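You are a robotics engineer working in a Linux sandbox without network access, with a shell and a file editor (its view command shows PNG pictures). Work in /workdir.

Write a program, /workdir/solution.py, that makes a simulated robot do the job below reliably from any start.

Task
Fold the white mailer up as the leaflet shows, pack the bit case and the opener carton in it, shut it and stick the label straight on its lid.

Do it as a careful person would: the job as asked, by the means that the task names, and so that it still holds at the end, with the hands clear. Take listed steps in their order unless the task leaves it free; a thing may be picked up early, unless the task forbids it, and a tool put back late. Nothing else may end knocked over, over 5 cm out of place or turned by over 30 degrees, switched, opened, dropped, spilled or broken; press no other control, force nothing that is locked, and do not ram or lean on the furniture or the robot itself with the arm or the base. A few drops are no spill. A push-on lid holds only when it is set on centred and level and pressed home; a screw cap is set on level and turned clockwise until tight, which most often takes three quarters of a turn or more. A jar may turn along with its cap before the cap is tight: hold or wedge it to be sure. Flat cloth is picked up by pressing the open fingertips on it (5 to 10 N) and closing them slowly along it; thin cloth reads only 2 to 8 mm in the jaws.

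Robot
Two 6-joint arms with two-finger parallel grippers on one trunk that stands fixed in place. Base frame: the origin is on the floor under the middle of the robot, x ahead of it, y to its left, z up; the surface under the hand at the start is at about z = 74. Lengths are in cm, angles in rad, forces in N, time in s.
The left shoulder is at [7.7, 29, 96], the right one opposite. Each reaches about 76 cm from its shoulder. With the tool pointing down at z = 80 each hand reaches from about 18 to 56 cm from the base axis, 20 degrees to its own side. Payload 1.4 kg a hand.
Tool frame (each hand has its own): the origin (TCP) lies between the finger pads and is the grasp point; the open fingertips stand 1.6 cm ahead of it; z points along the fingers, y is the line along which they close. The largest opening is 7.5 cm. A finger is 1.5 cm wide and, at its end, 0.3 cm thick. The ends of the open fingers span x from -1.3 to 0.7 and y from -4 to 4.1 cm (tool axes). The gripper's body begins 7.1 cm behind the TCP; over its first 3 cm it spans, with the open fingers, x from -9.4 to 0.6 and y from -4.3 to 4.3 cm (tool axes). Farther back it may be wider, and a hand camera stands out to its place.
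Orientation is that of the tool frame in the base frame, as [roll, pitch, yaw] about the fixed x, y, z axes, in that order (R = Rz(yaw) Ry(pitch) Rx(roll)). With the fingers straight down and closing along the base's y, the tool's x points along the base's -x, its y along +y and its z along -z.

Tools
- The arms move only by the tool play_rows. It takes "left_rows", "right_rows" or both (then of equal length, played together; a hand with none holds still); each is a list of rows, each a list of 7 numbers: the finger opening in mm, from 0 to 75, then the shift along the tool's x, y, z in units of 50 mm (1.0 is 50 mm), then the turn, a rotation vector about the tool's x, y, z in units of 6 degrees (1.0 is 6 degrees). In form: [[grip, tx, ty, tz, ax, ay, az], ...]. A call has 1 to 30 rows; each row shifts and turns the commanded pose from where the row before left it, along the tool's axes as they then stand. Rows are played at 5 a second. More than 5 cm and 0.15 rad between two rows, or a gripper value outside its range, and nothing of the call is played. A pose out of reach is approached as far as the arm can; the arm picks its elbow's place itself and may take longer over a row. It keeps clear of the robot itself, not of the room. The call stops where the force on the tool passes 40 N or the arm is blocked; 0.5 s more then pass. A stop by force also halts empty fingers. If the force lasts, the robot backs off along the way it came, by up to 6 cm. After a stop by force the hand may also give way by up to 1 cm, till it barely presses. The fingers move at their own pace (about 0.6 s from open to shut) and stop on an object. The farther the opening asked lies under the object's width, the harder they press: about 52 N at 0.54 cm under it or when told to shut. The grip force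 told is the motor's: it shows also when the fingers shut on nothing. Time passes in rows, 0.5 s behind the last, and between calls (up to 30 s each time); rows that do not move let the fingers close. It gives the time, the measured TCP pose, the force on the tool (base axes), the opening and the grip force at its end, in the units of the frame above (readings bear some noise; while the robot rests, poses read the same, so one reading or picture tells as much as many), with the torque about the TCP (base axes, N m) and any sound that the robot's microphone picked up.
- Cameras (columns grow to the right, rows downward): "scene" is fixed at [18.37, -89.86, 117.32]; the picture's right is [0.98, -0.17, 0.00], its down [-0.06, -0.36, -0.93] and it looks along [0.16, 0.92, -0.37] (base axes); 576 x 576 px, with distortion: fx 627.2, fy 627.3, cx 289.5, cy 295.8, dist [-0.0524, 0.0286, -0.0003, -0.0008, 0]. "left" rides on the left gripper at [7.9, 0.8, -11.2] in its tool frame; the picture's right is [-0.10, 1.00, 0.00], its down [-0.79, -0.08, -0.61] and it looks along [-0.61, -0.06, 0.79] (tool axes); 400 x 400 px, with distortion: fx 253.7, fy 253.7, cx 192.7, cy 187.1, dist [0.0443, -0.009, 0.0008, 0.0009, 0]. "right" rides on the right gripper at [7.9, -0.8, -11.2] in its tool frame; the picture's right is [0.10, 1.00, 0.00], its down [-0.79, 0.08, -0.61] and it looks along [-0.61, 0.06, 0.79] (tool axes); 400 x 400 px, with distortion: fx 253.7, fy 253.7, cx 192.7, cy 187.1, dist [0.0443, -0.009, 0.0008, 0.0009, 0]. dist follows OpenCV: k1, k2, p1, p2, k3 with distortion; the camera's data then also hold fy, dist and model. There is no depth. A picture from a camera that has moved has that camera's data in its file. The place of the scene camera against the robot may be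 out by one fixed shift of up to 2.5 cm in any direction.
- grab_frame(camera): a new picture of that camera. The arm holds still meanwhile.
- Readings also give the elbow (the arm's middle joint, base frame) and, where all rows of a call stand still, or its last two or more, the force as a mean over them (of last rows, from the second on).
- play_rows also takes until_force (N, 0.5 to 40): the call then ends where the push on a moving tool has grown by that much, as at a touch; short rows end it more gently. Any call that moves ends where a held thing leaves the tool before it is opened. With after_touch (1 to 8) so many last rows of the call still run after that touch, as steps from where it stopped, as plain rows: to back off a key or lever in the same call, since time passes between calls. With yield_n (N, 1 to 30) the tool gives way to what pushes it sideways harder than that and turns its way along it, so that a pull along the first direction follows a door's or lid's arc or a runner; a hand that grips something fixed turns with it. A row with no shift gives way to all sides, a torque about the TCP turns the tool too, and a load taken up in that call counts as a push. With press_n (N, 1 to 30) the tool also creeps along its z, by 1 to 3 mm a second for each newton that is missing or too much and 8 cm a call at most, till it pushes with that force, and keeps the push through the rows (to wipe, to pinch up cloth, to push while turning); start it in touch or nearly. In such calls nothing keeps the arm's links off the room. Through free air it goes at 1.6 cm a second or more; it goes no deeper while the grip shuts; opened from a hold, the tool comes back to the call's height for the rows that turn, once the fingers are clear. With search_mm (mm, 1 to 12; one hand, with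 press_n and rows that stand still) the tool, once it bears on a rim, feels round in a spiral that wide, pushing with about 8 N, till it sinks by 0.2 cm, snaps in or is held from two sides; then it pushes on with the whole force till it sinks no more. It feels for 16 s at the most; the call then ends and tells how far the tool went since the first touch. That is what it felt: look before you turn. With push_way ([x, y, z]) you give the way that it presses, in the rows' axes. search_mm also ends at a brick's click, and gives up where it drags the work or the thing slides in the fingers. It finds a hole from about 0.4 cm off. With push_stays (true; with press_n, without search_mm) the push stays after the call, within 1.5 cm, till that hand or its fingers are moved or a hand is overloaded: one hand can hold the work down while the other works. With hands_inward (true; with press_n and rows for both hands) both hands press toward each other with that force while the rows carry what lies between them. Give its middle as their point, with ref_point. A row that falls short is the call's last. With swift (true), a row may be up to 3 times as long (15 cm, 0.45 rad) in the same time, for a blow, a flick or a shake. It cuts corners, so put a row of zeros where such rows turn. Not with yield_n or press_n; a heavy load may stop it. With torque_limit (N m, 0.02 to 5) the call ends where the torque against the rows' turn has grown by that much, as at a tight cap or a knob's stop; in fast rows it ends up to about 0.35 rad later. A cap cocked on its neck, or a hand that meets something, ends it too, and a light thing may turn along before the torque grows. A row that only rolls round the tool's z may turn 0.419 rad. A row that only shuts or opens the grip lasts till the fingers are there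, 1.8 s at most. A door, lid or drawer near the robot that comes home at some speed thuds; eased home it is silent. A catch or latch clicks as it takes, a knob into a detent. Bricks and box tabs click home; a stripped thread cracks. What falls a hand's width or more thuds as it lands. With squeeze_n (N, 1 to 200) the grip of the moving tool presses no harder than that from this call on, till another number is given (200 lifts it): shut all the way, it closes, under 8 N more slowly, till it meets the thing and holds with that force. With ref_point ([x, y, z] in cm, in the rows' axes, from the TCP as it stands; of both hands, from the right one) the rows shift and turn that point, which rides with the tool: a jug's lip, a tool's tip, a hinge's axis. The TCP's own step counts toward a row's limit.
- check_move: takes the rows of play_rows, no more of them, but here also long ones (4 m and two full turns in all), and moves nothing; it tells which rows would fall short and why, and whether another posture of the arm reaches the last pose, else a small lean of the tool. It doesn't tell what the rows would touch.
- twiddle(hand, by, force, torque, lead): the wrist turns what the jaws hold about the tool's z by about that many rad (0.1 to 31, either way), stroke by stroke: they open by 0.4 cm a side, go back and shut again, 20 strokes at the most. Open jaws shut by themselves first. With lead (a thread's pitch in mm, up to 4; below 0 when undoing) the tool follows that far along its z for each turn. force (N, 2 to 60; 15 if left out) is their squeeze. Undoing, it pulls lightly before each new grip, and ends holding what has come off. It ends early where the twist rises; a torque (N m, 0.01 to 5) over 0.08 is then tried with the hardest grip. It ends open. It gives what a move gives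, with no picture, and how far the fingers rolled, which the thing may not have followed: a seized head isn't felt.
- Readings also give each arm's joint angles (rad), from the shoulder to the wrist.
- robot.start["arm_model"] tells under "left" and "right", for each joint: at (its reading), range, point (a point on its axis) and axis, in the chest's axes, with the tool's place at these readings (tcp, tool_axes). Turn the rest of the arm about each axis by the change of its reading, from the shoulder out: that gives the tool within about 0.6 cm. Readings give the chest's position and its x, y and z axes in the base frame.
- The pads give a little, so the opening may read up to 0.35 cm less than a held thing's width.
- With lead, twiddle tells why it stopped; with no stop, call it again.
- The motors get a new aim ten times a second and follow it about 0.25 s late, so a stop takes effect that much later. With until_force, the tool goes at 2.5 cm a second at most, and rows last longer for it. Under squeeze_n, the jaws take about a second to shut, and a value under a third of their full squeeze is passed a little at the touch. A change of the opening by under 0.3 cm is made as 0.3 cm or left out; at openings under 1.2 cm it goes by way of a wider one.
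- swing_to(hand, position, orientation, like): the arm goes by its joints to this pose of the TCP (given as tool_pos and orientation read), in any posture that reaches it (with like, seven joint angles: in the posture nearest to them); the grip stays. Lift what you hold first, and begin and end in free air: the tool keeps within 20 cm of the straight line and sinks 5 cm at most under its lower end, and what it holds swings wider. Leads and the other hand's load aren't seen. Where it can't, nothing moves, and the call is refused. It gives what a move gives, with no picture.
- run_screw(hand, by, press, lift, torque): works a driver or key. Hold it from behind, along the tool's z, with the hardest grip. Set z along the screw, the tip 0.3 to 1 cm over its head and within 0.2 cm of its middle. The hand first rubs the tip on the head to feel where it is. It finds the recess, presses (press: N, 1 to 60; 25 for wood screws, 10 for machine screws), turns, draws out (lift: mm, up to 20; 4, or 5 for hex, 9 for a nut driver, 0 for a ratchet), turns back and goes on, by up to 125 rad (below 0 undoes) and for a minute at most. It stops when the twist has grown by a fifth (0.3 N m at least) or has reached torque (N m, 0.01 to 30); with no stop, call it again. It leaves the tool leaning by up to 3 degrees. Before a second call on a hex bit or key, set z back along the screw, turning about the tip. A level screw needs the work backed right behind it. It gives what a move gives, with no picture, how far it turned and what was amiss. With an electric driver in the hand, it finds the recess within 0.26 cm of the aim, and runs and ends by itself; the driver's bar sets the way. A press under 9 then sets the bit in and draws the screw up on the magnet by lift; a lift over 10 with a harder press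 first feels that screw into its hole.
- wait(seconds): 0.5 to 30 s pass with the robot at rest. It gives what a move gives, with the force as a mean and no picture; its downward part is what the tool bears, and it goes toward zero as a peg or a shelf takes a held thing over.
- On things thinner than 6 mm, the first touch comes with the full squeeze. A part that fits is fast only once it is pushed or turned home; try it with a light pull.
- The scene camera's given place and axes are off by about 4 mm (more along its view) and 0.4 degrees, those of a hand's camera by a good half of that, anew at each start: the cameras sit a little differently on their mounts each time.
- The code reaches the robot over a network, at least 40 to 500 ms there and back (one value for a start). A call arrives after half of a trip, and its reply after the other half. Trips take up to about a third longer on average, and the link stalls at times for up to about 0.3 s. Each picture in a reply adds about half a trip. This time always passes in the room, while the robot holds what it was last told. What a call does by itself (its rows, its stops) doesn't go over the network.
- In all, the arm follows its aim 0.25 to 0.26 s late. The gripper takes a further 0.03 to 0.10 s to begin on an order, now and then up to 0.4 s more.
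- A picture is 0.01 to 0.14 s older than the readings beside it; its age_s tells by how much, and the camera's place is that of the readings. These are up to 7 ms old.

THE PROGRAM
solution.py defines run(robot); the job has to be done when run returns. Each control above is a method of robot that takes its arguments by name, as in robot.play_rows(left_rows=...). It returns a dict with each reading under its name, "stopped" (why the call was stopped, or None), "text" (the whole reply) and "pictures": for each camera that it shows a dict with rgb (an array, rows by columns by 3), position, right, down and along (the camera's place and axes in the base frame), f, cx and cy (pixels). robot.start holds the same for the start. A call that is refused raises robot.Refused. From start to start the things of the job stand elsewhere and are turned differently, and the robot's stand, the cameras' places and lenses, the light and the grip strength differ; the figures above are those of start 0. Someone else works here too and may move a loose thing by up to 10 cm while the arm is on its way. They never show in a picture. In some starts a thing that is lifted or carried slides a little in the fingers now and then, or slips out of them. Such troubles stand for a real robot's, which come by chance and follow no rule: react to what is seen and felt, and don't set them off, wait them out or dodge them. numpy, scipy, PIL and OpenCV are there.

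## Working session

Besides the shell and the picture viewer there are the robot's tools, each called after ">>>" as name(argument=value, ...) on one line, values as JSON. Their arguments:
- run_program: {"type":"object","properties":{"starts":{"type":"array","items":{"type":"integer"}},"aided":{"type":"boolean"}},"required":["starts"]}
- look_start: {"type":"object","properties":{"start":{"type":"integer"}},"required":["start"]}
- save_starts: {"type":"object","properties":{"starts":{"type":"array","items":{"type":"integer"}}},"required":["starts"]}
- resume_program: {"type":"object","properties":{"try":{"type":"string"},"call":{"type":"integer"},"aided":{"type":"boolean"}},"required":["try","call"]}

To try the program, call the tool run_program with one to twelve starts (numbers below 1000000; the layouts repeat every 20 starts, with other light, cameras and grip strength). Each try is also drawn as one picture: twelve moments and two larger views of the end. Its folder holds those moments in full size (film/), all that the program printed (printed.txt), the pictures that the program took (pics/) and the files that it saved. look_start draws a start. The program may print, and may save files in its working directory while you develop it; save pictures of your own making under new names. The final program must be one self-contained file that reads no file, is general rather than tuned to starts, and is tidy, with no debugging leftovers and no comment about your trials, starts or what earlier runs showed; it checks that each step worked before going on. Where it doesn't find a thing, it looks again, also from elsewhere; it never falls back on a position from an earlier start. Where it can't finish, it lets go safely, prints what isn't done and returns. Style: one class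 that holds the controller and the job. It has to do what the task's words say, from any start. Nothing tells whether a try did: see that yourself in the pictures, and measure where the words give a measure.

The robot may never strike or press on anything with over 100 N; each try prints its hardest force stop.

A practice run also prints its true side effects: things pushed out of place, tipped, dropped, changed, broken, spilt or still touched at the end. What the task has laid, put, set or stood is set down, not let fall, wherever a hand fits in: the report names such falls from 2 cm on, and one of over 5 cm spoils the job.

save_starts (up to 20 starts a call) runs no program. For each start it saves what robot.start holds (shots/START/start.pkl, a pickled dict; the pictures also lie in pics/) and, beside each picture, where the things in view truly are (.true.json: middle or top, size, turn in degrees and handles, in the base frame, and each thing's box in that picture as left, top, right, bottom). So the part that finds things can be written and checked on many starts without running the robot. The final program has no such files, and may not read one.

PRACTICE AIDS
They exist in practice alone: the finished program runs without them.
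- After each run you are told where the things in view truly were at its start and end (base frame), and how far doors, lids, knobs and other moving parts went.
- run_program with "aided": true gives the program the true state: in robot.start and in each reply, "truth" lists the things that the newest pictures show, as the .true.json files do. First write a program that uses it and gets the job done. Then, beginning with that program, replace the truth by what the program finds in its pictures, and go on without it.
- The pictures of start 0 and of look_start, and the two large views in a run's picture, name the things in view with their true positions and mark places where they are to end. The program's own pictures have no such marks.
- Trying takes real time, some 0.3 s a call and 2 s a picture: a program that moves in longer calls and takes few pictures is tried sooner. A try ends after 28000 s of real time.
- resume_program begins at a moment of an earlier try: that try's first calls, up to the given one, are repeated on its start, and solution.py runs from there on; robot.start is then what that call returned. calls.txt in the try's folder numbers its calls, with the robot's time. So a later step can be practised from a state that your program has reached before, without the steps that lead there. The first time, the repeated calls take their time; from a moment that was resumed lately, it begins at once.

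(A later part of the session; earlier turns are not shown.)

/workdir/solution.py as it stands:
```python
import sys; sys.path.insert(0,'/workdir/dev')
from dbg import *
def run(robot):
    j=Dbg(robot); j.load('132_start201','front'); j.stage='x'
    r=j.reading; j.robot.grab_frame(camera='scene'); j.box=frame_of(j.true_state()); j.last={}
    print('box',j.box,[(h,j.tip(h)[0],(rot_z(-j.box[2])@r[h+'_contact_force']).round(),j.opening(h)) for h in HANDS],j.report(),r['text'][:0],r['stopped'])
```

```bash
cd /workdir && cp solution.py dev/last_probe_stub.py && cp dev/final_131.py solution.py && sed -n 330,762p src/4_steps.py
```

```text
        self.go(hand, *[flap_push(hand, y, z, roll, 33, 60) for y, z, roll in (
            (10.7, 5.1, -45), (10.1, 4.9, -33), (9.8, 4.5, -23))], grip=60, step=0.7)
        for inner, outer in (((4, 5.8), (9.8, 4.3)), ((4.6, 4.2), (9.7, 3.7)), ((5.2, 3.2), (9.8, 3.3)),
                             ((6, 2.4), (9.8, 2.8)), ((6.8, 2.3), (9.8, 2.6))):
            way, grip = astride(hand, inner, outer)
            self.go(hand, way, grip=grip, step=0.5)
        self.go(hand, side_pinch(hand, 2.4, y=8.6, roll=5), grip=0)
        self.go(hand, side_pinch(hand, 2.4), step=0.15)
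        self.expect(self.holds(hand, 0.7, 1.3), f'the {hand} side flap did not roll over')

    def guide_wall(self, hand):
        """Close the fingers to just the double wall's thickness, which puts its tabs over their slots."""
        for grip in (9.5, 9.5, 9.2, 9.8, 9.5):
            self.set_grip(13, hand)
            self.go(hand, palm_press(hand, 1.4), step=0.3)
            self.set_grip(grip, hand)
            if self.opening(hand) < 0.975 and self.reading[f'{hand}_finger_force'] < 12:
                return

    def seat_tabs(self, hand):
        """Guide the double wall between the fingers and press on its top till both its tabs click into the floor."""
        offset = 0.8 * (self.tip(hand)[0][1] - self.aim(hand)[0][1])
        self.box[:2] = to_base(self.box, offset * EY)[:2]
        self.set_grip(13, hand)
        self.go(hand, blend(side_pinch(hand, 3.4), palm_press(hand, 2.6), 0.5), palm_press(hand, 2.4), step=0.7)
        for _ in range(4):
            if self.clicks >= 2:
                break
            self.guide_wall(hand)
            with contextlib.suppress(RuntimeError):
                for step in range(2, 16):
                    self.go(hand, palm_press(hand, 1.4 - 0.08 * step, 2.2 * step), step=0.15)
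                    if self.clicks >= 2 or np.linalg.norm(self.reading[f'{hand}_contact_force']) > 33:
                        break
            self.go(hand, palm_press(hand, 1.6))
        self.set_grip(13, hand)
        self.set_grip(35, hand)
        self.go(hand, side_pinch(hand, 10.5), free=True)
        if self.clicks >= 2:
            self.note_side(hand, *LOCKED_SIDE)

    def note_side(self, hand, *angles):
        names = (f'{hand} {name}' for name in ('outer', 'top', 'inner', 'front ear', 'back ear'))
        self.folds.update(zip(names, angles), front=89, back=85)

    def side_locked(self, hand):
        return min(self.folds[f'{hand} outer'], self.folds[f'{hand} inner']) > 80

    def fold_side(self, hand):
        ears = {f'{hand} {wall} ear': (-40, 0, 45, 85) for wall in ('front', 'back')}
        if not self.side_locked(hand):
            (self.hold_by_front if hand == LEFT else self.hold_by_side)()
            self.withdraw(hand)
            self.look()
            if min(self.folds[ear] for ear in ears) < 65:
                self.fold_ears(hand)
                self.withdraw(hand)
                self.look(ears)
                self.expect(min(self.folds[ear] for ear in ears) > 55, f'the {hand} ears spring back')
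            self.clicks = 0
            self.raise_flap(hand)
            self.note_side(hand, 50, 38, 70, 85, 85)
            self.roll_flap(hand)
            self.seat_tabs(hand)
            self.withdraw(hand)
            self.look(side_doubts(hand))
        self.expect(self.side_locked(hand), f'the {hand} side wall does not lock')
        self.note_side(hand, *LOCKED_SIDE)

    def hold_by_front(self):
        """The right hand, pinching the front wall, puts the box in its first place and holds it down."""
        if not self.holds(RIGHT):
            self.take_front_wall()
        self.go(RIGHT, front_pinch(92, 1))
        self.box = FIRST_PLACE + (1, 0, 0)
        self.go(RIGHT, front_pinch(92, 1), front_pinch(92, 15), step=1)

    def hold_by_side(self, target=SECOND_PLACE):
        """The left hand, pinching the side wall, takes the box to the target frame and holds it down."""
        if not self.holds(LEFT, 0.6, 1.3):
            self.fly(LEFT, side_pinch(LEFT, 11), side_pinch(LEFT, 8), grip=35)
            self.go(LEFT, side_pinch(LEFT))
            self.pinch(LEFT, 'the side wall', 0.6, 1.3)
        if self.holds(RIGHT):
            self.go(RIGHT, front_pinch(90), grip=30)
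            self.go(RIGHT, front_pinch(90, radius=9), (vec(-8, -16, 14), tool(45, 20)), free=True)
        elif target[1] < self.box[1]:
            self.fly(RIGHT, sided(RIGHT, *PARKED), frame=target)
        self.go(LEFT, side_pinch(LEFT, 3.6))
        self.box = target.copy()
        self.go(LEFT, side_pinch(LEFT, 3.6), side_pinch(LEFT), side_pinch(LEFT, force=12), step=2)
        self.expect(self.holds(LEFT, 0.6, 1.3), 'the side wall slipped from the fingers')

    # ------------------------------------------------------------ tuck flap, packing, wings, shutting

    def crease_tuck(self):
        self.withdraw(RIGHT, to=PARKED)
        self.hold_by_side(TUCK_PLACE)
        self.withdraw(RIGHT)
        self.look()
        back, lid = self.lid_angles()
        self.fly(RIGHT, tuck_pinch(back, lid, 32, 4, -16), tuck_pinch(back, lid, 32, y=-11), grip=75, step=2.5)
        self.go(RIGHT, tuck_pinch(back, lid, 32), step=1.5)
        self.pinch(RIGHT, 'the tuck flap')
        self.go(RIGHT, *[tuck_pinch(back, lid + (47 - lid) * part, 32 + 78 * part) for part in np.linspace(0.1, 1, 10)])
        self.wait(3)
        self.go(RIGHT, *[tuck_pinch(back, 47 + (lid - 47) * part, 110 - 48 * part) for part in np.linspace(0.2, 1, 5)])
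        self.set_grip(30, RIGHT)
        self.go(RIGHT, tuck_pinch(back, lid, 62, 5, -12), free=True)
        self.folds['tuck'] = 58
        self.withdraw(RIGHT)
        self.look({'tuck': (0, 20, 40, 60)})
        self.expect(self.folds['tuck'] > 45, 'the tuck flap springs back')

    def stand_box(self):
        """Leave the box standing in its last place, with both hands free to look at it."""
        self.withdraw(*[hand for hand in HANDS if not self.holds(hand, most=1.3)])
        if not self.holds(LEFT, most=1.3):
            self.look()
        if self.holds(LEFT, most=1.3) or (np.abs(self.box - LAST_PLACE) > (2.5, 3.5, 10)).any():
            self.hold_by_side(LAST_PLACE)
            self.go(LEFT, side_pinch(LEFT))
            self.set_grip(35, LEFT)
            self.go(LEFT, side_pinch(LEFT, 11), free=True)
            self.withdraw(*HANDS)
            self.look()

    def packing_place(self):
        return vec(*to_base(self.box, PACKING_PLACE)[:2], self.box[2] - 90)

    def pack(self, name):
        self.stand_box()
        self.withdraw(RIGHT, to=PARKED)
        if np.linalg.norm(self.items[name][:2] - self.box[:2]) > 7:
            axes, place = self.pick(name, self.packing_place())
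            beside = to_frame(place, to_base(self.box, (-2, 20.5, 3.7))), axes
            self.carry([*self.swing(LEFT, beside, place), shifted(beside, z=6), (9.7 * EZ, axes)], place)
            self.set_down(place, LEVELS[name])
        else:
            self.fly(LEFT, (12 * EZ, tool(-90, 0)), grip=75)
        seen = spot(self.shoot(LEFT), name, LEVELS[name])
        self.go(LEFT, shifted(self.aim(LEFT), x=-1, y=18), step=4, free=True)
        if not seen or np.linalg.norm(seen[0][:2] - self.box[:2]) > 5:
            self.items[name] = vec(*to_base(self.box, 20 * EY)[:2], 0)
            self.expect(False, f'the {name} is not in the box')

    def centre_carton(self):
        """Take the packed carton by its sides and shift it to the middle, where the lid's wings pass its ends."""
        name, place, axes = 'opener carton', self.packing_place(), tool(0, 22)

        def way(share, z):
            return vec(-share * self.carton_offset, 0, LEVELS[name] + z), axes

        approach = [(to_frame(place, to_base(self.box, point)), axes) for point in ((-4, 14, 13), (-3, 0, 12))]
        self.withdraw(RIGHT, to=PARKED)
        self.fly(LEFT, *approach, way(0, 6), grip=66, frame=place)
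        seen = spot(self.shoot(LEFT), name, LEVELS[name])
        self.expect(seen and abs(wrap(seen[0][2] - place[2], 180)) < 20, f'the {name} does not lie along the box')
        carton = vec(*to_base(place, to_frame(place, (*seen[0][:2], TABLE)) * EY)[:2], place[2])
        carton[2] += wrap(seen[0][2] - place[2], 180)
        self.go(LEFT, way(0.5, 6), way(0.5, 0.7), step=0.5, frame=carton, until_force=15)
        self.grip_item(name)
        self.go(LEFT, way(0.4, 1.5), way(-0.5, 1.5), way(-0.5, 0.6), step=0.5, frame=place)
        self.set_grip(10 * self.opening(LEFT) + 10, LEFT, squeeze_n=200)
        self.go(LEFT, way(-0.5, 6), *approach[::-1], free=True, frame=place)
        self.withdraw(*HANDS)
        self.look()

    def crease_wings(self):
        """Pinch both wings and twist each in turn, while the other hand steadies the lid."""
        back, lid = self.lid_angles()

        def wing(hand, angle, **offsets):
            return wing_pinch(hand, back, lid, angle, **offsets)

        self.both(lambda hand: self.swing(hand, wing(hand, 28, aside=3.5, along=11)) + [wing(hand, 28, aside=2)],
                  grip=75)
        self.both(lambda hand: [wing(hand, 28), wing(hand, 35)], step=1.2)
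        self.set_grip(0, LEFT, RIGHT)
        self.expect(self.holds(LEFT) and self.holds(RIGHT), 'a hand missed its wing')
        self.move({LEFT: [wing(LEFT, angle) for angle in np.linspace(45, 120, 9)], RIGHT: [wing(RIGHT, 40)]})
        self.wait(3)
        self.move({LEFT: [wing(LEFT, angle) for angle in np.linspace(110, 45, 8)],
                   RIGHT: [wing(RIGHT, angle) for angle in np.linspace(40, 120, 9)]})
        self.wait(3)
        self.move({LEFT: [wing(LEFT, angle) for angle in np.linspace(50, 65, 6)],
                   RIGHT: [wing(RIGHT, angle) for angle in np.linspace(110, 65, 6)]})
        self.set_grip(30, LEFT, RIGHT)
        self.both(lambda hand: [wing(hand, 65, depth=8), wing(hand, 50, depth=10)], free=True)
        self.folds.update({'left wing': 62, 'right wing': 62})
        self.withdraw(*HANDS)
        self.look()

    def swing_lid(self, angle, rest, pull=0):
        """Clamp both wings against the lid, so that they stay square, and bend the lid; it springs back to rest.

        Opening the lid pushes the box away, which a pull towards the robot makes up for.
        """
        back, lid = np.minimum(self.lid_angles(), 137)

        def clamp(places, grip=None, **options):
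            ways = {hand: [wing_clamp(hand, back, *place, grip) for place in places] for hand in HANDS}
            self.both(lambda hand: [way for way, _ in ways[hand]], grip=ways[LEFT][-1][1], **options)

        clamp([(lid, 11.5, 3.5)], 55)
        clamp([(lid, 8.5, 3.5), (lid, 6.1, 3.3)], 55, step=1)
        for y, over in ((5.6, 2.8), (5, 2), (4.6, 1.3)):
            clamp([(lid, y, over)], step=0.5)
        for part in np.linspace(lid, angle, 13)[1:].reshape(3, 4):
            self.box[0] -= pull / 3
            clamp([(between, 4.6, 1.3) for between in part])
        self.wait(4)
        clamp([(angle + (rest - angle) * part, y, over)
               for part, y, over in ((0.2, 5.8, 2.8), (0.55, 8, 3.2), (0.7, 10, 3.2))], 40, step=1.2)
        self.both(lambda hand: [shifted(self.aim(hand), y=SIDE[hand], z=5)], free=True)
        self.folds.update({'back': 87, 'lid': rest - 87, 'left wing': 95, 'right wing': 95})
        self.withdraw(*HANDS)
        self.look(WINGS_DOUBTS)

    def fold_wings(self):
        """Turn the wings in and leave the lid leaning forwards; if it leans that way already, open it first."""
        if self.folds['lid'] > 0:
            self.swing_lid(52, 70, self.box[0] + 2 - LAST_PLACE[0])
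        elif self.folds['lid'] < -15:
            self.stand_box()
        if abs(self.carton_offset) > 0.8:
            self.centre_carton()
        if min(self.folds[f'{hand} wing'] for hand in HANDS) < 45:
            self.crease_wings()
        self.swing_lid(135, 105)
        self.expect(min(self.folds[f'{hand} wing'] for hand in HANDS) > 83, 'the wings spring back')
        self.expect(abs(self.carton_offset) < 1.1, 'the opener carton has slid under a wing')

    def lower_lid(self):
        """Lower the lid with the left hand while the right steers the tuck flap in behind the front wall."""
        back, lid, tuck = 88, self.lid_angles()[1], self.folds['tuck']
        start = tuck_push(back, lid, tuck, 1.2)
        self.move({LEFT: self.swing(LEFT, (vec(10, 12, 14), tool(-90, 45))) + [lid_push(back, lid, off=2.5)],
                   RIGHT: self.swing(RIGHT, shifted(start, y=-14, z=1)) + [shifted(start, y=-4, z=2)]},
                  grip=0, free=True)
        self.go(RIGHT, shifted(start, z=0.7), *[tuck_push(back, angle, tuck + 0.35 * (angle - lid), 1.2)
                                                for angle in np.linspace(lid, 126, 5)], step=1)
        self.go(LEFT, lid_push(back, 122, off=2), lid_push(back, 122), lid_push(back, 128), step=0.8)
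        self.move({LEFT: [lid_push(back, angle) for angle in (132, 136, 140)],
                   RIGHT: [tuck_push(back, angle, tuck + 8, 1.2) for angle in (130, 132, 134)]}, step=0.8)
        self.move({LEFT: [lid_push(back, 140)],
                   RIGHT: [tuck_push(back, 136, tuck - 12, 2.5), tuck_push(back, 139, tuck - 10),
                           *[tuck_push(back, 139, angle) for angle in np.linspace(tuck, 118, 6)]]}, step=0.7, free=True)
        for angle, bend, radius in ((142, 120, 3.8), (147, 120, 3.6), (152, 118, 3.3),
                                    (156, 114, 2.9), (159, 109, 2.5)):
            self.move({LEFT: [lid_push(back, angle + 1.5)], RIGHT: [tuck_push(back, angle, bend, radius)]},
                      step=0.5, free=True)
        self.go(RIGHT, shifted(self.aim(RIGHT), x=-2, z=0.6), (vec(-8, -8, 12), self.aim(RIGHT)[1]), step=1)

    def shut(self):
        """Lower the lid, press it home and feel that it is down. A lid that has sprung out is creased anew."""
        if 30 < self.folds['lid'] < 59:
            self.fold_wings()
        if self.folds['lid'] < 59:
            self.lower_lid()
        else:
            self.fly(LEFT, (vec(2, 12, 15), tool(-90, 45)), lid_push(88, 135), lid_push(88, 150), grip=0)
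        self.go(LEFT, *[lid_push(88, angle) for angle in (167, 174, 180)], lid_push(88, 180, 15), step=0.5)
        self.wait(6)
        down = self.tip(LEFT)[0][2] < LID_TOP + 0.95
        self.go(LEFT, *[lid_push(88, angle) for angle in (180, 170, 160, 130)], step=0.7)
        self.folds.update({'back': 89, 'lid': 92, 'tuck': 88, 'left wing': 90, 'right wing': 90})
        self.withdraw(*HANDS)
        self.look(LID_DOUBTS)
        self.expect(down and self.folds['lid'] > 82, 'the lid does not shut')

    # ------------------------------------------------------------ the label

    def label_grasp(self, label):
        """The droop and the hold that leave the right arm most room both to peel the label and to lay it."""
        def room(choice):
            droop, hold = choice
            grip = vec(LABEL_GRIP, 0, LABEL_HEIGHT), label_axes(droop, hold[2])
            peel = [shifted(grip, x=x, z=z) for x, z in ((-4, 4), (-4, 0.8), (0, 0), (1, 8))]
            lay = [label_way(hold, 7), label_way(hold, 0.7), shifted(label_way(hold, 1.8), x=-3)]
            return min(self.slack(RIGHT, peel, label), self.slack(RIGHT, lay, self.box), 0.2) - droop / 500

        return max(((droop, vec(LABEL_GRIP, 0, skew)) for droop in range(25, 61, 5) for skew in range(10, 36, 5)),
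                   key=room)

    def peel_label(self):
        label = self.find(RIGHT, 'label')
        droop, hold = self.label_grasp(label)
        grip = vec(LABEL_GRIP, 0, LABEL_HEIGHT), label_axes(droop, hold[2])
        self.fly(RIGHT, shifted(grip, x=-4, z=4), shifted(grip, x=-4, z=0.8), grip=30, frame=label)
        self.go(RIGHT, shifted(grip, x=-2, z=0.3), grip, step=0.8, frame=label, until_force=20)
        self.set_grip(0, RIGHT)
        self.go(RIGHT, *[shifted(grip, x=x, z=z) for x, z in ((0, 1), (0.3, 2.5), (0.8, 4.5), (1, 7), (0, 9))],
                step=0.6, frame=label)
        shot = self.shoot(RIGHT)
        points = to_base(label, list(itertools.product((1, 2, 3), (-2, 0, 2), [LABEL_HEIGHT])))
        self.expect((sample(shot['light'], project(shot, points)) > 0).mean() < 0.3, 'the label stayed on its feeder')
        self.label_hold = hold

    def hold_up_label(self):
        self.fly(RIGHT, (vec(37, -8.5, 11), rot_z(65) @ label_axes(18, 0)), grip=0, step=2.5, frame=ORIGIN)

    def measure_hold(self, hold):
        """Show the label to the left camera, to see how it really sits in the right hand."""
        self.hold_up_label()
        point, axes = self.tip(RIGHT, ORIGIN)
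        plane = axes @ label_axes(0, hold[2]).T @ rot_y(4)
        for view in (tool(-60, 20), tool(-40, 24)):
            self.fly(LEFT, (point - hold[0] * plane[:, 0] - 11 * view[:, 2], view), grip=75, frame=ORIGIN)
            seen = spot(seen_from(self.shoot_past_fingers(LEFT), point + TABLE * EZ, plane), 'label')
            if seen and seen[1] < 0.8 and np.linalg.norm(seen[0][:2] - VIEW_CENTRE[:2]) < 5:
                grip = to_frame(seen[0], VIEW_CENTRE)[:2]
                hold = vec(*np.clip(hold[:2], grip - 0.4, grip + 0.4), hold[2] - seen[0][2])
                break
        self.withdraw(LEFT)
        return hold

    def label_on_lid(self):
        """Whether the left camera sees print at the label's place."""
        centre = to_base(self.box, LABEL_PLACE)
        self.fly(LEFT, self.overlook(LEFT, centre - TABLE * EZ, 12), grip=75, frame=ORIGIN)
        shot = seen_from(self.shoot(LEFT), centre, rot_z(self.box[2]))
        light = top_view(shot, shot['light'], VIEW_CENTRE[0] + np.arange(-4, 4, 0.1), np.arange(-3, 3, 0.1), 0)
        return (light < cv2.blur(light, (15, 15)) - 0.1).mean() > 0.04

    def lay_label(self):
        """Lay the label down from its far end, hold that end down with the left hand and let go.

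        The right fingers then shut again, so that they still have the label if it clings to them.
        """
        hold = self.measure_hold(self.label_hold)
        self.look()
        self.fly(RIGHT, label_way(hold, 8), step=2.5)
        self.go(RIGHT, *[label_way(hold, height) for height in np.linspace(3.5, 0.7, 5)], step=0.5)
        self.fly(LEFT, lid_touch(LEFT, 2.2, 9, 5), lid_touch(LEFT, 2.2, z=2), grip=0)
        self.go(LEFT, lid_touch(LEFT, 2.2), lid_touch(LEFT, 2.2, force=6), step=0.6)
        release = label_way(hold, 1.2)
        self.go(RIGHT, release, grip=12)
        self.go(RIGHT, shifted(release, x=-3, z=0.6), step=0.5, free=True)
        self.go(RIGHT, shifted(release, x=-3, z=4), free=True)
        self.hold_up_label()
        self.go(LEFT, lid_touch(LEFT, 2.2), lid_touch(LEFT, 2.2, z=4), free=True)
        self.expect(self.label_on_lid(), 'the label is not seen on the lid')

    def rub_label(self):
        """Rub the label flat while the right hand holds the box."""
        self.withdraw(*HANDS)
        self.look(LID_DOUBTS)
        self.press(RIGHT, [lid_touch(RIGHT, 0, -6, 4), lid_touch(RIGHT, 0, -5.4)], 13, grip=0)
        self.fly(LEFT, lid_touch(LEFT, 3.2, 9, 5), lid_touch(LEFT, 3.2, z=2), grip=0)
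        for y in (0, 1.8, -1.8):
            self.go(LEFT, *[lid_touch(LEFT, x, y, z, force) for x, z, force in (
                (3.2, 0.8, 0), (3.2, 0, 0), (3.2, 0, 4), (-3.6, 0, 4), (-3.6, 0, 0), (-3.6, 0.8, 0))], step=1)
        self.go(LEFT, lid_touch(LEFT, -3, z=3), lid_touch(LEFT, 0, 12, 8), free=True)
        self.go(RIGHT, lid_touch(RIGHT, 0, -5.4), lid_touch(RIGHT, 0, -6, 4), free=True)
        self.withdraw(*HANDS)
        self.look(LID_DOUBTS)
        self.expect(self.folds['lid'] > 82, 'the lid has come open')
        self.expect(self.label_on_lid(), 'the label is not seen on the lid')
        self.withdraw(LEFT)

    # ------------------------------------------------------------ the whole job

    def prepare(self):
        """Find the blank and choose its place: nearer, clear of the leaflet, but with its floor still on the table."""
        self.find_blank()
        self.table_front = max(self.table_front, to_base(self.box, RIM_POINTS)[:, 0].min())
        self.flat_place = vec(np.clip(self.box[0] - 6, 28.3, 35.5), 0, 0)
        self.survey(WIDE_STATIONS)

    def square_blank(self):
        self.centre()
        self.survey(CLOSE_STATIONS)

    def steps(self):
        """Each step's name, its method, and the angles at which a failed attempt may leave its folds."""
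        return [
            ('find the mailer', self.prepare, None),
            ('make room', self.clear_table, None),
            ('square the mailer', self.square_blank, None),
            ('fold the back wall', self.fold_back_wall,
             {'back': range(0, 110, 12), 'lid': range(-30, 31, 15), **WING_DOUBTS}),
            ('fold the front wall', self.fold_front_wall, {'front': range(0, 110, 12)}),
            ('fold the left side', lambda: self.fold_side(LEFT), side_doubts(LEFT)),
            ('fold the right side', lambda: self.fold_side(RIGHT), side_doubts(RIGHT)),
            ('crease the tuck flap', self.crease_tuck, {'tuck': range(0, 70, 15)}),
            ('pack the bit case', lambda: self.pack('bit case'), {}),
            ('pack the opener carton', lambda: self.pack('opener carton'), {}),
            ('fold the wings', self.fold_wings, WINGS_DOUBTS),
            ('shut the lid', self.shut, LID_DOUBTS),
            ('peel the label', self.peel_label, {}),
            ('lay the label on the lid', self.lay_label, None),
            ('rub the label down', self.rub_label, None)]

    def let_go(self):
        """Put back what is being carried and take both hands off the work."""
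        if self.carried:
            name, axes, _ = self.carried
            self.carry([shifted(self.tip(LEFT), z=10 - self.tip(LEFT)[0][2])], self.box)
            self.carry(self.swing(LEFT, (10 * EZ, axes), self.items[name]), self.items[name])
            self.set_down(self.items[name], 0)
        for hand in HANDS:
            self.back_out(hand)

    def attempt(self, name, *actions):
        try:
            for action in actions:
                action()
        except (RuntimeError, self.robot.Refused) as trouble:
            print(f'Trying to {name}: {trouble}.')
            return False
        return True

    def complete(self, name, step, doubts):
        """Do a step; after a failure, let go, see how things stand and take it up again."""
        def review():
            if doubts is not None:
                self.withdraw(*HANDS)
                self.look(doubts)

        return self.attempt(name, step) or any(self.attempt(name, self.let_go, review, step) for _ in range(5))

    def run(self):
        steps = self.steps()
        while steps and self.complete(*steps[0]):
            del steps[0]
        if steps:
            any(self.attempt('let go', self.let_go) for _ in range(3))
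            print('Not done: ' + ', '.join(name for name, *_ in steps) + '.')


def run(robot):
    MailerJob(robot).run()
```

```bash
cd /workdir && cat src/1_geometry.py; cat dev/stub.py; cat dev/dbg.py; cat sum.sh lg.sh
```

```text
"""Fold a roll-end mailer, pack it, shut it and label it, with two arms.

Lengths are in cm and angles in degrees; joint angles and rotation vectors are in rad.
A frame is (x, y, yaw) on the table top. The box frame lies under the middle of the mailer's floor,
with X towards the lid and Y to the left.
A way is a fingertip pose: (position, tool axes) or (position, tool axes, force to exert).
"""
import contextlib
import itertools

import cv2
import numpy as np
from scipy.ndimage import map_coordinates
from scipy.optimize import least_squares
from scipy.spatial.transform import Rotation

LEFT, RIGHT = HANDS = ('left', 'right')
SIDE = {LEFT: 1, RIGHT: -1}
OTHER = {LEFT: RIGHT, RIGHT: LEFT}
TABLE = 74.0
ORIGIN = np.zeros(3)
EX, EY, EZ = np.eye(3)


# ---------------------------------------------------------------- rotations and frames

def vec(*values):
    return np.array(values, float)


def sin(angle):
    return np.sin(np.radians(angle))


def cos(angle):
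    return np.cos(np.radians(angle))


def rotation(vector):
    return cv2.Rodrigues(np.array(vector, float))[0]


def rotation_vector(matrix):
    return Rotation.from_matrix(matrix).as_rotvec()


def rot_x(angle):
    return rotation(EX * np.radians(angle))


def rot_y(angle):
    return rotation(EY * np.radians(angle))


def rot_z(angle):
    return rotation(EZ * np.radians(angle))


def wrap(angle, period=360):
    return (angle + period / 2) % period - period / 2


def to_base(frame, points):
    return np.asarray(points, float) @ rot_z(frame[2]).T + (frame[0], frame[1], TABLE)


def to_frame(frame, points):
    return (np.asarray(points, float) - (frame[0], frame[1], TABLE)) @ rot_z(frame[2])


def way_to_base(frame, way):
    turn = rot_z(frame[2])
    return to_base(frame, way[0]), turn @ way[1], turn @ (way[2] if len(way) > 2 else ORIGIN)


def blend(a, b, part):
    """The pose, with its force if it has one, that lies the given part of the way from a to b."""
    axes = a[1] @ rotation(part * rotation_vector(a[1].T @ b[1]))
    return (a[0] + part * (b[0] - a[0]), axes, *(f + part * (g - f) for f, g in zip(a[2:], b[2:])))


def gap(a, b):
    """Distance and turn (rad) between two poses."""
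    return np.linalg.norm(b[0] - a[0]), np.linalg.norm(rotation_vector(a[1].T @ b[1]))


# ---------------------------------------------------------------- the arms

DOWN = np.diag([-1.0, 1.0, -1.0])
TIP = vec(0, 0, 1.6)
WRIST_TO_TCP = vec(4.405, 0, 16.63)
JOINT_RANGE = np.array([[-2.583, 3.019], [-1.536, 2.059], [0.035, 3.054],
                        [-1.536, 1.536], [0.035, 3.107], [-2.059, 2.059]])
JOINT_STIFFNESS = vec(200, 300, 250, 30, 15, 15)    # N m / rad
LINK_MASS = vec(1.4, 1.0, 0.45, 0.4, 0.6)           # kg
JOINT_SAG = vec(0, 0.0007, 0.0006, 0.009, 0.014, 0.002)     # rad / N m, unseen by the motors
# The shift by which an arm makes up for the zero errors of its three wrist joints: fixed part, then per rad.
WRIST_TRIM = np.array([[0.5, 23, -4.6, -0.6], [-0.4, 0.6, -13.2, 4], [0.1, -3.4, 1.1, 0.6]])
# Spread of an arm's errors: joint zeros, camera shift and turn, sag per N m, base shift and turn.
ERROR_SPREAD = np.r_[np.radians([0.5, 0.5, 0.5, 3.5, 2, 2.5]), [0.2] * 3, [0.003] * 3,
                     [0.0005] * 3, [0.004] * 3, [0.35] * 3, [0.006] * 3]


def shoulder(hand):
    return vec(6, 30 * SIDE[hand], 96)


def forward(hand, q):
    """TCP, tool axes, and a point and the direction of each joint's axis."""
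    side = SIDE[hand]
    swing = rotation(-side * q[0] * EZ)
    upper = swing @ rotation(q[1] * EY)
    lower = swing @ rotation((q[1] + q[2] - np.pi / 2) * EY)
    link = swing @ rotation((q[1] + q[2] + q[3] - np.pi) * EY)
    wrist = link @ rotation(side * (q[4] - np.pi / 2) * EX)
    axes = wrist @ rotation(side * q[5] * EZ) @ DOWN
    points = np.cumsum([shoulder(hand), 2 * swing[:, 0], 26.4 * upper[:, 2], lower @ (24.5, 0, 6),
                        -7.4 * link[:, 2], ORIGIN], axis=0)
    directions = np.array([-side * EZ, *[swing[:, 1]] * 3, side * link[:, 0], side * wrist[:, 2]])
    return points[5] + axes @ WRIST_TO_TCP, axes, points, directions


def inverse(hand, tcp, axes):
    """Joint angles for a pose, and how far they stay from the nearest limit (negative: out of reach)."""
    side = SIDE[hand]
    wrist = tcp - axes @ WRIST_TO_TCP - shoulder(hand)
    swing = np.arctan2(wrist[1], wrist[0])
    m = rotation(-swing * EZ) @ axes @ DOWN
    pitch = np.arctan2(m[0, 2], m[2, 2])
    out = np.hypot(wrist[0], wrist[1]) - 2 + 7.4 * np.sin(pitch)
    up = wrist[2] + 7.4 * np.cos(pitch)
    upper, lower = 26.4, np.hypot(24.5, 6)
    stretch = (out ** 2 + up ** 2 - upper ** 2 - lower ** 2) / (2 * upper * lower)
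    bend = np.arccos(np.clip(stretch, -1, 1))
    lift = np.arctan2(out, up) - np.arctan2(lower * np.sin(bend), upper + lower * np.cos(bend))
    elbow = bend - np.arctan2(24.5, 6) + np.pi / 2
    q = vec(-side * swing, lift, elbow, pitch - lift - elbow + np.pi,
            np.pi / 2 - side * np.arcsin(np.clip(m[1, 2], -1, 1)), side * np.arctan2(m[1, 0], m[1, 1]))
    slack = min((q - JOINT_RANGE[:, 0]).min(), (JOINT_RANGE[:, 1] - q).min(), bend - 0.25 - max(stretch - 1, 0))
    return q, slack


def trunk_gap(tcp, axes):
    """How far the hand's camera and wrist stay from the robot's own foot."""
    points = tcp + np.array([(7.9, 0, -11.2), (-4.4, 0, -16.6), (-4.4, 0, -21)]) @ axes.T
    return np.maximum(points[:, 0] - 16, points[:, 2] - 86.5).min() - 3


def gravity_torques(hand, q):
    _, axes, points, directions = forward(hand, q)
    centres = np.vstack([(points[1:4] + points[2:5]) / 2, points[4] + [axes @ (0, 0, 2), axes @ (0.5, 0, 9)]])
    levers = np.cross(centres[None] - points[:, None], -0.0981 * EZ)
    carried = np.arange(1, 6)[None] >= np.arange(6)[:, None]
    return (np.einsum('jlk,jk->jl', levers, directions) * carried) @ LINK_MASS


def true_pose(hand, q, torques, errors):
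    """Where the TCP really is at these joint readings."""
    tcp, axes, points, _ = forward(hand, q + errors[:6] + (JOINT_SAG + errors[12:18]) * torques)
    trim = WRIST_TRIM @ np.r_[1, errors[3:6]] * (1, SIDE[hand], 1)
    stretch = (points[3] - points[1]) / 51.7
    tcp = tcp - stretch * 0.027 * trim[0] ** 2 / max(1 - stretch @ stretch, 0.05)    # the trim fails at full reach
    pivot, lean = vec(35, 0, TABLE), rotation(errors[21:24] + (0.0065 * SIDE[hand], -0.017, 0))
    return lean @ (tcp - pivot) + pivot + trim + errors[18:21], lean @ axes


# ---------------------------------------------------------------- the mailer

CARD = 0.26
FLOOR_X, WALL, LID = 5.4, 6.32, 10.43
LID_TOP = WALL + CARD / 2
SIZES = {'bit case': vec(10, 4.8, 1.9), 'opener carton': vec(12.8, 4.2, 1.8), 'label': vec(8, 5.8, 0)}
LEVELS = {'bit case': CARD, 'opener carton': CARD + SIZES['bit case'][2]}    # the carton lies on the case
PACKING_PLACE = vec(0.3, -0.25, 0)
LABEL_HEIGHT, LABEL_SLANT = 7.5, 27    # how high the label lies on its feeder, and how steeply it is laid down
LABEL_PLACE = vec(0, -1.75, LID_TOP)


def mailer_panels():
    """For each panel of the flat blank: its parent, a point and the direction of its crease, its outline."""
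    def whole(half):
        return np.array(half + [(x, -y) for x, y in half[::-1]])

    panels = {
        'floor': (None, None, None, whole([(-5.4, 9.33), (5.4, 9.33)])),
        'front': ('floor', vec(-5.4, 0, 0), EY, whole([(-11.6, 9), (-5.4, 9)])),
        'back': ('floor', vec(5.4, 0, 0), -EY, whole([(5.4, 9), (11.72, 9)])),
        'lid': ('back', vec(11.72, 0, 0), -EY, whole([(11.72, 8.15), (22.15, 8.15)])),
        'tuck': ('lid', vec(22.15, 0, 0), -EY,
                 whole([(22.15, 7.75), (25.6, 7.75), (26.7, 7.45), (27.55, 6.6), (27.85, 5.5)]))}
    flaps = {
        'front ear': ('front', [(-11.45, 9), (-11.35, 11.3), (-9.95, 13.75), (-6.1, 13.75), (-5.75, 13.4),
                                (-5.75, 9)]),
        'back ear': ('back', [(5.75, 9), (5.75, 13.4), (6.1, 13.75), (9.95, 13.75), (11.4, 11.4), (11.55, 9)]),
        'wing': ('lid', [(12.05, 8.15), (12.05, 9), (12.35, 9.9), (13.1, 11), (14.4, 12.2), (16.5, 13.5),
                         (19.6, 13.5), (21.55, 8.15)]),
        'outer': ('floor', [(-5.55, 9.33), (-5.55, 15.65), (5.55, 15.65), (5.55, 9.33)]),
        'top': ('{} outer', [(-5.2, 15.65), (-5.2, 16.32), (5.2, 16.32), (5.2, 15.65)]),
        'inner': ('{} top', [(-5.2, 16.32), (-4.85, 22.25), (4.85, 22.25), (5.2, 16.32)])}
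    for hand, side in SIDE.items():
        for name, (parent, outline) in flaps.items():
            panels[f'{hand} {name}'] = (parent.format(hand), vec(0, side * outline[0][1], 0), side * EX,
                                        np.array(outline)[::side] * (1, side))
    return panels


PANELS = mailer_panels()


def panel_poses(folds):
    """For each panel, the turn and shift that take it from the flat blank to the given folds."""
    poses = {'floor': (np.eye(3), ORIGIN)}
    for name, (parent, point, direction, _) in PANELS.items():
        if parent:
            turn, shift = poses[parent]
            fold, crease = rotation(direction * np.radians(folds.get(name, 0))), point + EZ * CARD / 2
            poses[name] = turn @ fold, turn @ (crease - fold @ crease) + shift
    return poses


# ---------------------------------------------------------------- ways round the mailer

def tool(yaw=0, pitch=0, roll=0):
    """Fingers down, then rolled towards +y, pitched towards +x and turned about the vertical."""
    return rot_z(yaw) @ rot_y(-pitch) @ rot_x(roll) @ DOWN


def sided(hand, point, yaw=0, pitch=0, roll=0):
    """A way that is given for the left hand, mirrored if it is for the right."""
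    side = SIDE[hand]
    return vec(*point) * (1, side, 1), tool(side * yaw, pitch, side * roll)


def shifted(way, x=0, y=0, z=0):
    return (way[0] + vec(x, y, z), *way[1:])


def pushing(way, force):
    return way[0], way[1], -force * EZ


def by_finger(way, finger, grip):
    """The way that puts the inner face of one finger (+1 or -1 along the tool's y) at this way's point."""
    return (way[0] - way[1][:, 1] * finger * grip / 20, *way[1:])


def slope(angle):
    """Direction that rises from +X by this angle; slope(angle + 90) is a panel's inside."""
    return vec(cos(angle), 0, sin(angle))


def lid_crease(back):
    return vec(FLOOR_X, 0, CARD / 2) + WALL * slope(back)


def wing_reach(wing):
    """The y to which a fingertip on the table fits under the left wing, when that stands at this angle."""
    return 8.15 + max(0.55 / np.tan(np.radians(max(wing, 14))), 1)


def lid_lift(angle, grip=75, wing=None):
    """The left hand's lower finger under the lid, or its wing if given; the lid rises in line with the back wall."""
    radius, y, pitch, tilt = (np.interp(angle, [0, 15, 30, 45, 60, 75], values) for values in (
        [11.6, 11.5, 11.5, 11.8, 12.3, 12.5], [7, 7, 7, 6.8, 6.6, 6.5],
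        [112, 105, 92, 78, 60, 45], [-22, -18, -14, -10, -4, 0]))
    if wing is not None:
        radius, y, tilt = 11.6, wing_reach(wing), -22
    point = vec(FLOOR_X, y, CARD / 2) + radius * slope(angle)
    return by_finger((point, rot_y(90 - angle) @ tool(-90, pitch) @ rot_x(tilt)), 1, grip)


def lid_pinch(back, lid, force=0):
    """The left hand's pinch on the lid; both angles are taken from the table."""
    return pushing((lid_crease(back) + 6.2 * slope(lid) + 6.5 * EY, rot_y(90 - lid) @ tool(-90, 45)), force)


def back_push(angle, force=0, off=0.5):
    """The right fingertips on the outside of the back wall."""
    point = vec(FLOOR_X, -2.5, CARD / 2) + 5.2 * slope(angle) - off * slope(angle + 90)
    return point, tool(90, 22, 12) if off < 2 else tool(80, 30, 10), force * vec(-0.25, 0, -0.97)


def front_push(angle, force=0, radius=5.0):
    """The right fingertips on the outside of the front wall."""
    point = vec(-FLOOR_X, -5.5, CARD / 2) + radius * slope(180 - angle) + 0.5 * slope(270 - angle)
    axes = tool(90, np.interp(angle, [25, 110], [25, 32]), np.interp(angle, [25, 80, 150], [-36, -20, -10]))
    return point, axes, force * vec(0.28, 0, -0.96)


def front_pinch(angle, force=0, radius=3.2, pitch=35, y=-4.5):
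    """The right hand's pinch on the front wall."""
    point = vec(-FLOOR_X, y, CARD / 2) + radius * slope(180 - angle)
    return pushing((point, rot_y(angle - 90) @ tool(90, pitch)), force)


def side_pinch(hand, z=3.0, force=0, y=9.0, roll=0):
    """A pinch from above on the hand's own double side wall."""
    return pushing((vec(-1, SIDE[hand] * y, z), rot_x(SIDE[hand] * roll) @ tool(0, 33)), force)


def ear_point(hand, wall, angle, upright):
    """A point just outside the end of an ear of the 'front' or 'back' wall."""
    ear = f'{hand} {wall} ear'
    turn, shift = panel_poses({wall: upright, ear: angle})[ear]
    return turn @ (7.4 if wall == 'back' else -7.4, SIDE[hand] * 12.6, -0.6) + shift


def flap_push(hand, y, z, roll, pitch=0, grip=0):
    """The finger farther from the box under or against the long side flap."""
    side = SIDE[hand]
    return by_finger((vec(-1, side * y, z), rot_x(side * roll) @ tool(0, pitch)), side, grip)


def palm_press(hand, z, force=0):
    """The fingers slant down on both sides of the side wall, so that the palm between them meets its top."""
    return pushing((vec(3, SIDE[hand] * 9, z), tool(0, 44)), force)


def astride(hand, inner, outer):
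    """The way and the grip that put the fingertips at these (y, z) on both sides of a side wall."""
    span, middle = np.subtract(outer, inner), np.add(inner, outer) / 2
    roll = np.degrees(np.arctan2(span[1], span[0]))
    return side_pinch(hand, middle[1], y=middle[0], roll=roll), 10 * np.hypot(*span)


def tuck_pinch(back, lid, tuck, radius=2.2, y=-3.5):
    """The right hand's pinch on the tuck flap."""
    point = lid_crease(back) + LID * slope(lid) + radius * slope(lid + tuck) + y * EY
    return point, rot_y(90 - lid - tuck) @ tool(90, 46)


def wing_pinch(hand, back, lid, wing, depth=1.8, aside=0, along=5.3):
    """A pinch on the hand's own lid wing."""
    side = SIDE[hand]
    point = lid_crease(back) + along * slope(lid) + depth * sin(wing) * slope(lid + 90)
    point[1] = side * (8.15 + aside + depth * cos(wing))
    return point, rot_y(-lid) @ rot_x(side * (wing - 90)) @ tool(0, -3)


def wing_clamp(hand, back, lid, y, over, grip=None):
    """The way and the grip with one finger behind the lid and one on its wing, `over` above the lid."""
    side, skew = SIDE[hand], np.interp(lid, [80, 115], [12, 0])
    if grip is None:
        grip = 10 * ((8.15 - y) * sin(skew) + (over + 0.2) * cos(skew))
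    finger = lid_crease(back) + 4.8 * slope(lid) + over * slope(lid + 90) + side * y * EY
    across = cos(skew) * slope(lid + 90) - side * sin(skew) * EY
    return (finger - grip / 20 * across, rot_y(90 - lid) @ rot_z(side * skew) @ tool(-90 * side, 73)), grip


def lid_push(back, lid, force=0, off=0.6):
    """The left fingertips on the outside of the lid."""
    point = lid_crease(back) + 8 * slope(lid) - off * slope(lid + 90) + 1.2 * EY
    return pushing((point, tool(-90, 45)), force)


def tuck_push(back, lid, tuck, radius=3.8):
    """The right fingertips on the outside of the tuck flap."""
    angle = lid + tuck
    off = np.interp(angle, [180, 250], [0.6, 0.45])
    point = lid_crease(back) + LID * slope(lid) + radius * slope(angle) - off * slope(angle + 90) - 1.2 * EY
    return point, rot_y(-np.interp(angle, [190, 240], [0, 15])) @ tool(90, 45)


def lid_touch(hand, x, y=0, z=0, force=0):
    """The fingertips on the shut lid, this far from the middle of the label's place."""
    return pushing((LABEL_PLACE + (x, y, z + 0.4), tool(-90 * SIDE[hand], 46)), force)


def label_axes(droop, skew):
    """Fingers along +X, closing up and down, then turned by skew and pointed down by droop."""
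    return rot_y(droop) @ rot_z(skew) @ np.array([EY, EZ, EX]).T


def label_way(hold, height):
    """The way, this high over the lid, that puts the label's far end in its place; hold is the grip's frame on it."""
    end = SIZES['label'][0] / 2
    x = end - np.sqrt((end - hold[0]) ** 2 - min(height, (end - hold[0]) * sin(LABEL_SLANT)) ** 2)
    return LABEL_PLACE + (x, hold[1], height), label_axes(LABEL_SLANT, hold[2])


import sys; sys.path.insert(0,'/workdir/dev')
from dbg import run_stages
def run(robot): run_stages(robot)
"""development harness: logging, checkpoints, truth for look()"""
import sys,os,re,pickle,inspect,builtins,traceback,time,copy
sys.path.insert(0,'/workdir/dev')
import job
from job import *
np.set_printoptions(suppress=True,precision=1,linewidth=220)
NAME={'front':'front wall','back':'back wall','lid':'lid','tuck':'tuck flap'}
for h in HANDS: NAME.update({f'{h} {a}':f'{h} {b}' for a,b in (('front ear','front ear'),('back ear','back ear'),('wing','lid wing'),('outer','outer wall'),('top','wall top'),('inner','inner wall'))})
SHORT={k:k.replace('left ','L').replace('right ','R').replace('front ear','fe').replace('back ear','be') for k in NAME}
KEYS='prepare clear square back front left right tuck case carton wings shut peel label rub'.split()
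PLUMB={'expect','look','dump','carry','find','survey','shoot_past_fingers','move','go','both','fly','press','set_grip','pinch','withdraw','play','g','<lambda>','log_call','clamp','wait','shoot','grip_item','route','<dictcomp>','<listcomp>'}
_log=open('log.txt','w')
def log(*a): builtins.print(*a,file=_log,flush=True)
class Count:
    def __init__(s,r): s._r=r; s.n=0; s.start=r.start; s.Refused=r.Refused; s.truth={}; s.fresh=set(); s.upd(r.start); s.clock=0
    def upd(s,r):
        s.clock=r.get('clock',0) or getattr(s,'clock',0); s.fresh=set()
        for t in r.get('truth') or []: k=t['name'].replace('white mailer ',''); s.truth[k]=t; s.fresh.add(k)
    def __getattr__(s,k):
        f=getattr(s._r,k)
        def g(**kw):
            s.n+=1; r=f(**kw); s.upd(r); return r
        return g
def true_frame(T):
    m=T['white mailer']; yaw=wrap(m['yaw']+90,180); est=[(yaw,1/0.3)]
    return vec(*m['centre'][:2],yaw)
class Dbg(MailerJob):
    use_truth=True
    def __init__(s,robot):
        super().__init__(Count(robot)); s.anchor=None; s.trace=[]; s.stage=''; s.nlook=0; s.shots=[]; s.last={}
    @property
    def aided(s): return bool(s.robot.truth)
    def true_box(s):
        T=s.robot.truth; f=true_frame(T); ys=[f[2]]; w=[1.]
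        for k in ('front wall','back wall','left outer wall','right outer wall'):
            if k in s.robot.fresh:
                a=T[k]['axis']; ys.append(f[2]+wrap(np.degrees(np.arctan2(a[1],a[0]))-f[2],90)); w.append(1.)
        f[2]=np.average(ys,weights=w); return f
    def mine(s,f):
        if s.anchor is None: return f
        t,m=s.anchor; return vec(*to_base(m,to_frame(t,(f[0],f[1],TABLE)))[:2],f[2]+m[2]-t[2])
    def true_state(s):
        T=s.robot.truth; st={k:T[v]['now'] for k,v in NAME.items() if v in T}; st.update(zip(('x','y','yaw'),s.mine(s.true_box()))); return st
    def where(s):
        for f in inspect.stack(0)[1:]:
            if f.function not in PLUMB and f.function!='where': return f'{f.function}:{f.lineno}'
    def report(s):
        if not s.aided: return ''
        st=s.true_state(); b=frame_of(st); out=[f"{SHORT[k]}{'' if NAME[k] in s.robot.fresh else '?'} {st[k]:.0f}" for k in NAME if k in st and abs(st[k]-s.last.get(k,0))>1.5]
        for k in NAME:
            if k in st and abs(st[k]-s.last.get(k,0))>1.5: s.last[k]=st[k]
        d=np.r_[to_frame(s.box,(b[0],b[1],TABLE))[:2],b[2]-s.box[2]]; tilt=s.robot.truth['white mailer']['tilt']
        for k in ITEMS:
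            if k in s.robot.fresh and s.anchor is not None and s.stage in('case','carton','wings','shut'):
                v=s.robot.truth[k]; p=np.r_[to_frame(b,to_base(s.anchor[1],to_frame(s.anchor[0],v['centre']))),wrap(v['yaw']+s.anchor[1][2]-s.anchor[0][2]-b[2]-90,180)]
                if abs(p[1])<6 and np.abs((p-s.last.get(k,99))*(1,1,1,.1)).max()>0.25: out.append(f'{k[0]}{p}'); s.last[k]=p
        if np.abs((d-s.last.get('box',ORIGIN))*(1,1,0.2)).max()>0.15 or tilt: out.append(f'box{d}'+(f't{tilt}' if tilt else '')); s.last['box']=d
        return '| '+' '.join(out) if out else ''
    def log_call(s,hands,stop=None):
        r=s.reading; t=f"{s.robot.n} [{r['clock']:.0f}] {s.where()}"
        for h in hands:
            p,R=s.tip(h); a=s.aim(h); t+=f" {h[0].upper()}{p} e{p-a[0]} F{(rot_z(-s.box[2])@r[h+'_contact_force']).round().astype(int)} o{r[h+'_opening']}"
        odd=[l[:130] for l in r['text'].split('\n') if not l.startswith(('left_','right_','chest','clock','stops so far','truth')) and 'joints allow' not in l and 'changed by as much' not in l and l.strip()]
        log(re.sub(r'\[ +','[',re.sub(r'  +',' ',t)),s.report(),*(['!!',stop] if stop else []),*odd)
        s.trace.append(dict(n=s.robot.n,stage=s.stage,where=s.where(),box=s.box.copy(),tips={h:s.tip(h,ORIGIN) for h in HANDS},open={h:s.opening(h) for h in HANDS},state=s.true_state() if s.aided else None,
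            things={k:s.robot.truth[k] for k in SIZES if k in s.robot.fresh},reading={k:v for k,v in r.items() if k not in('pictures','truth','text')}))
    def play(s,path,**o):
        stop=super().play(path,**o); s.log_call(list(path[0]),stop); return stop
    def wait(s,t): super().wait(t); s.log_call([])
    def shoot(s,c):
        shot=super().shoot(c); s.shots.append(shot); s.fresh_truth=getattr(s,'fresh_truth',set())|s.robot.fresh; return shot
    def dump(s,tag,**kw):
        slim=[{k:v for k,v in x.items() if k not in('hue','green','light')} for x in s.shots]; s.shots=[]; s.nlook+=1
        pickle.dump(dict(shots=slim,stage=s.stage,where=s.where(),hues=s.wood_hues,errors=s.errors,truth=s.true_state() if s.aided else None,fresh=s.fresh_truth,things={k:s.robot.truth.get(k) for k in SIZES},anchor=s.anchor,
            tips={h:s.tip(h,ORIGIN) for h in HANDS},open={h:s.opening(h) for h in HANDS},**kw),open(f'{tag}_{s.robot.n:03d}.pkl','wb')); s.fresh_truth=set()
    def survey(s,stations):
        s.shots=[]; cal=job.calibrate
        def spy(*a):
            out=cal(*a); log('misfits',[m['camera'][0] for m,*_ in a[0]],out[2]); return out
        job.calibrate=spy
        try: super().survey(stations)
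        finally: job.calibrate=cal; s.dump('survey',box=s.box.copy())
        if s.aided: s.anchor=(s.true_box(),s.box.copy()); log('anchor',s.anchor)
        for h in HANDS: log(h,np.degrees(s.errors[h][:6]),s.errors[h][6:]/ERROR_SPREAD[6:])
    def find(s,hand,name,near=None):
        s.shots=[]
        try:
            f=super().find(hand,name,near)
            if s.aided and name in s.robot.truth:
                t=s.robot.truth[name]; g=s.mine(vec(*t['centre'][:2],t['yaw']+90*(name=='label'))); log('found',name,f,'error',(f-g)[:2].round(2).tolist(),round(wrap(f[2]-g[2],180),1),'pictures',len(s.shots))
            return f
        finally: s.dump('find',name=name)
    def look(s,doubts=None,steady=False):
        s.shots=[]; prior=dict(s.folds,x=s.box[0],y=s.box[1],yaw=s.box[2]); fe,mo=job.fit_edges,job.match_outline; q=[]
        def spy(*a):
            out=fe(*a); q.append(f'{(np.abs(out[2])<0.7).sum()}/{len(out[2])}'); return out
        def spy2(*a):
            out=mo(*a); q.append(f'w{out[1]:.2f}'); return out
        job.fit_edges,job.match_outline=spy,spy2
        try: super().look(doubts,steady)
        finally:
            job.fit_edges,job.match_outline=fe,mo; s.dump('look',prior=prior,doubts=doubts,result=dict(s.folds,x=s.box[0],y=s.box[1],yaw=s.box[2]))
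            t=f"{s.robot.n} LOOK {s.where()} {s.box} "+' '.join(f'{SHORT[k]}{v:.0f}' for k,v in s.folds.items() if k in SHORT and abs(v-prior[k])>2.5)+' '+' '.join(q)+(f' off{s.carton_offset:.1f}' if getattr(s,'carton_offset',0) else '')
            if s.aided:
                st=s.true_state(); t+=f' ERR {s.box-frame_of(st)} '+' '.join(f'{SHORT[k]}{s.folds[k]-st[k]:+.0f}' for k in NAME if k in st and abs(s.folds[k]-st[k])>3.5)
            log(re.sub(r'\[ +','[',re.sub(r'  +',' ',t)))
    def attempt(s,name,*actions):
        def wrapped(a):
            def f():
                try: a()
                except (RuntimeError,s.robot.Refused) as e:
                    log('!!!! FAIL',name,e,[f'{x.name}:{x.lineno}' for x in traceback.extract_tb(e.__traceback__)[1:] if x.name not in PLUMB]); pickle.dump(s.trace,open('trace.pkl','wb'))
                    s.shots=[]; s.shoot('scene'); s.dump('fail'); raise
            return f
        return super().attempt(name,*map(wrapped,actions))
    def steps(s): return [x for x,k in zip(super().steps(),KEYS) if k in s.todo]
    def complete(s,name,*a):
        s.stage=KEYS[[x[0] for x in MailerJob.steps(s)].index(name)]; s.save(s.stage); return super().complete(name,*a)
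    def measure_hold(s,hold):
        s.shots=[]; out=super().measure_hold(hold); n=len(s.shots); s.dump('hold'); t=s.robot.truth.get('label'); p,R=s.tip(RIGHT,ORIGIN); F=R@label_axes(0,hold[2]).T
        log('HOLD',hold,out,'pictures',n,*(['true skew',round(np.degrees(np.arctan2(F[1,0],F[0,0]))+hold[2]-(t['yaw']+90),1),t['centre'],t['tilt'],p] if t else [])); return out
    def label_grasp(s,label):
        out=super().label_grasp(label); log('GRASP',out); return out
    def label_on_lid(s):
        try: return super().label_on_lid()
        finally:
            s.dump('done')
            if s.aided: t=s.robot.truth['label']; b=s.true_box(); log('LABEL',to_frame(b,t['centre']),round(wrap(t['yaw']+90-b[2],180),1),t['tilt'])
    def look_flat(s):
        super().look_flat(); s.shots=[]; log('FLAT',s.box,s.report())
    def save(s,name):
        d={k:v for k,v in s.__dict__.items() if k not in('robot','trace','shots','reading')}
        pickle.dump((d,s.robot.n,s.robot.truth),open(f'ck_{name}.pkl','wb')); pickle.dump(s.trace,open('trace.pkl','wb')); log('==',name,'call',s.robot.n)
    def load(s,run,name):
        d,s.robot.n,s.robot.truth=pickle.load(open(f'/workdir/runs/{run}/ck_{name}.pkl','rb')); s.robot.upd(s.robot.start); s.__dict__.update(d); s.fresh_truth=set()
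def run_stages(robot,resume=None,upto='rub',cls=Dbg,begin=None,**attrs):
    j=cls(robot); first=0
    if resume: j.load(*resume); first=KEYS.index(begin or resume[1])
    j.__dict__.update(attrs); j.todo=KEYS[first:KEYS.index(upto)+1]
    try: j.run(); j.save('end')
    except Exception as e:
        log(traceback.format_exc()[-900:]); print('CRASH',j.stage,repr(e)); pickle.dump(j.trace,open('trace.pkl','wb'))

class Watch(Dbg):
    """keeps the truth fresh with scene pictures in the named methods"""
    watch=('swing_lid',)
    def play(s,path,**o):
        stop=MailerJob.play(s,path,**o)
        if s.where().split(':')[0] in s.watch: r=s.reading; s.robot.grab_frame(camera='scene'); s.reading=r
        s.log_call(list(path[0]),stop); return stop

class WatchLabel(Dbg):
    def play(s,path,**o):
        stop=MailerJob.play(s,path,**o); on=s.where().split(':')[0] in ('lay_label',)
        if on: r=s.reading; s.robot.grab_frame(camera='left'); s.robot.grab_frame(camera='scene'); s.reading=r
        s.log_call(list(path[0]),stop)
        if on and s.aided:
            t=s.robot.truth['label']; b=s.true_box(); log('    label',to_frame(b,t['centre']),round(wrap(t['yaw']+90-b[2],180),1),t['tilt'],t['size'])
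        return stop
#!/bin/bash
# sum.sh RUN : stages, failures and label result for every start of a run
for d in /workdir/runs/$1_start*; do echo "## ${d##*/}: $(grep '^==' $d/log.txt | awk '{printf "%s:%s ",$2,$4}')"; grep -h '^!!!!\|^LABEL\|^HOLD\|^GRASP\|leant\|thud\|Traceback' $d/log.txt | cut -c1-${W:-190} | head -${N:-12}; done
#!/bin/bash
# lg.sh RUN START FROM [TO]
sed -n "/^== $3 /,/^== ${4:-zzz} /p" /workdir/runs/$1_start$2/log.txt | grep -v '^misfits\|^$' | sed 's/\. / /g; s/\.\]/]/g; s/-0 /0 /g; s/-0\]/0]/g; s/ e\[0 0 0 *\]//g' | cut -c1-${W:-200}
```

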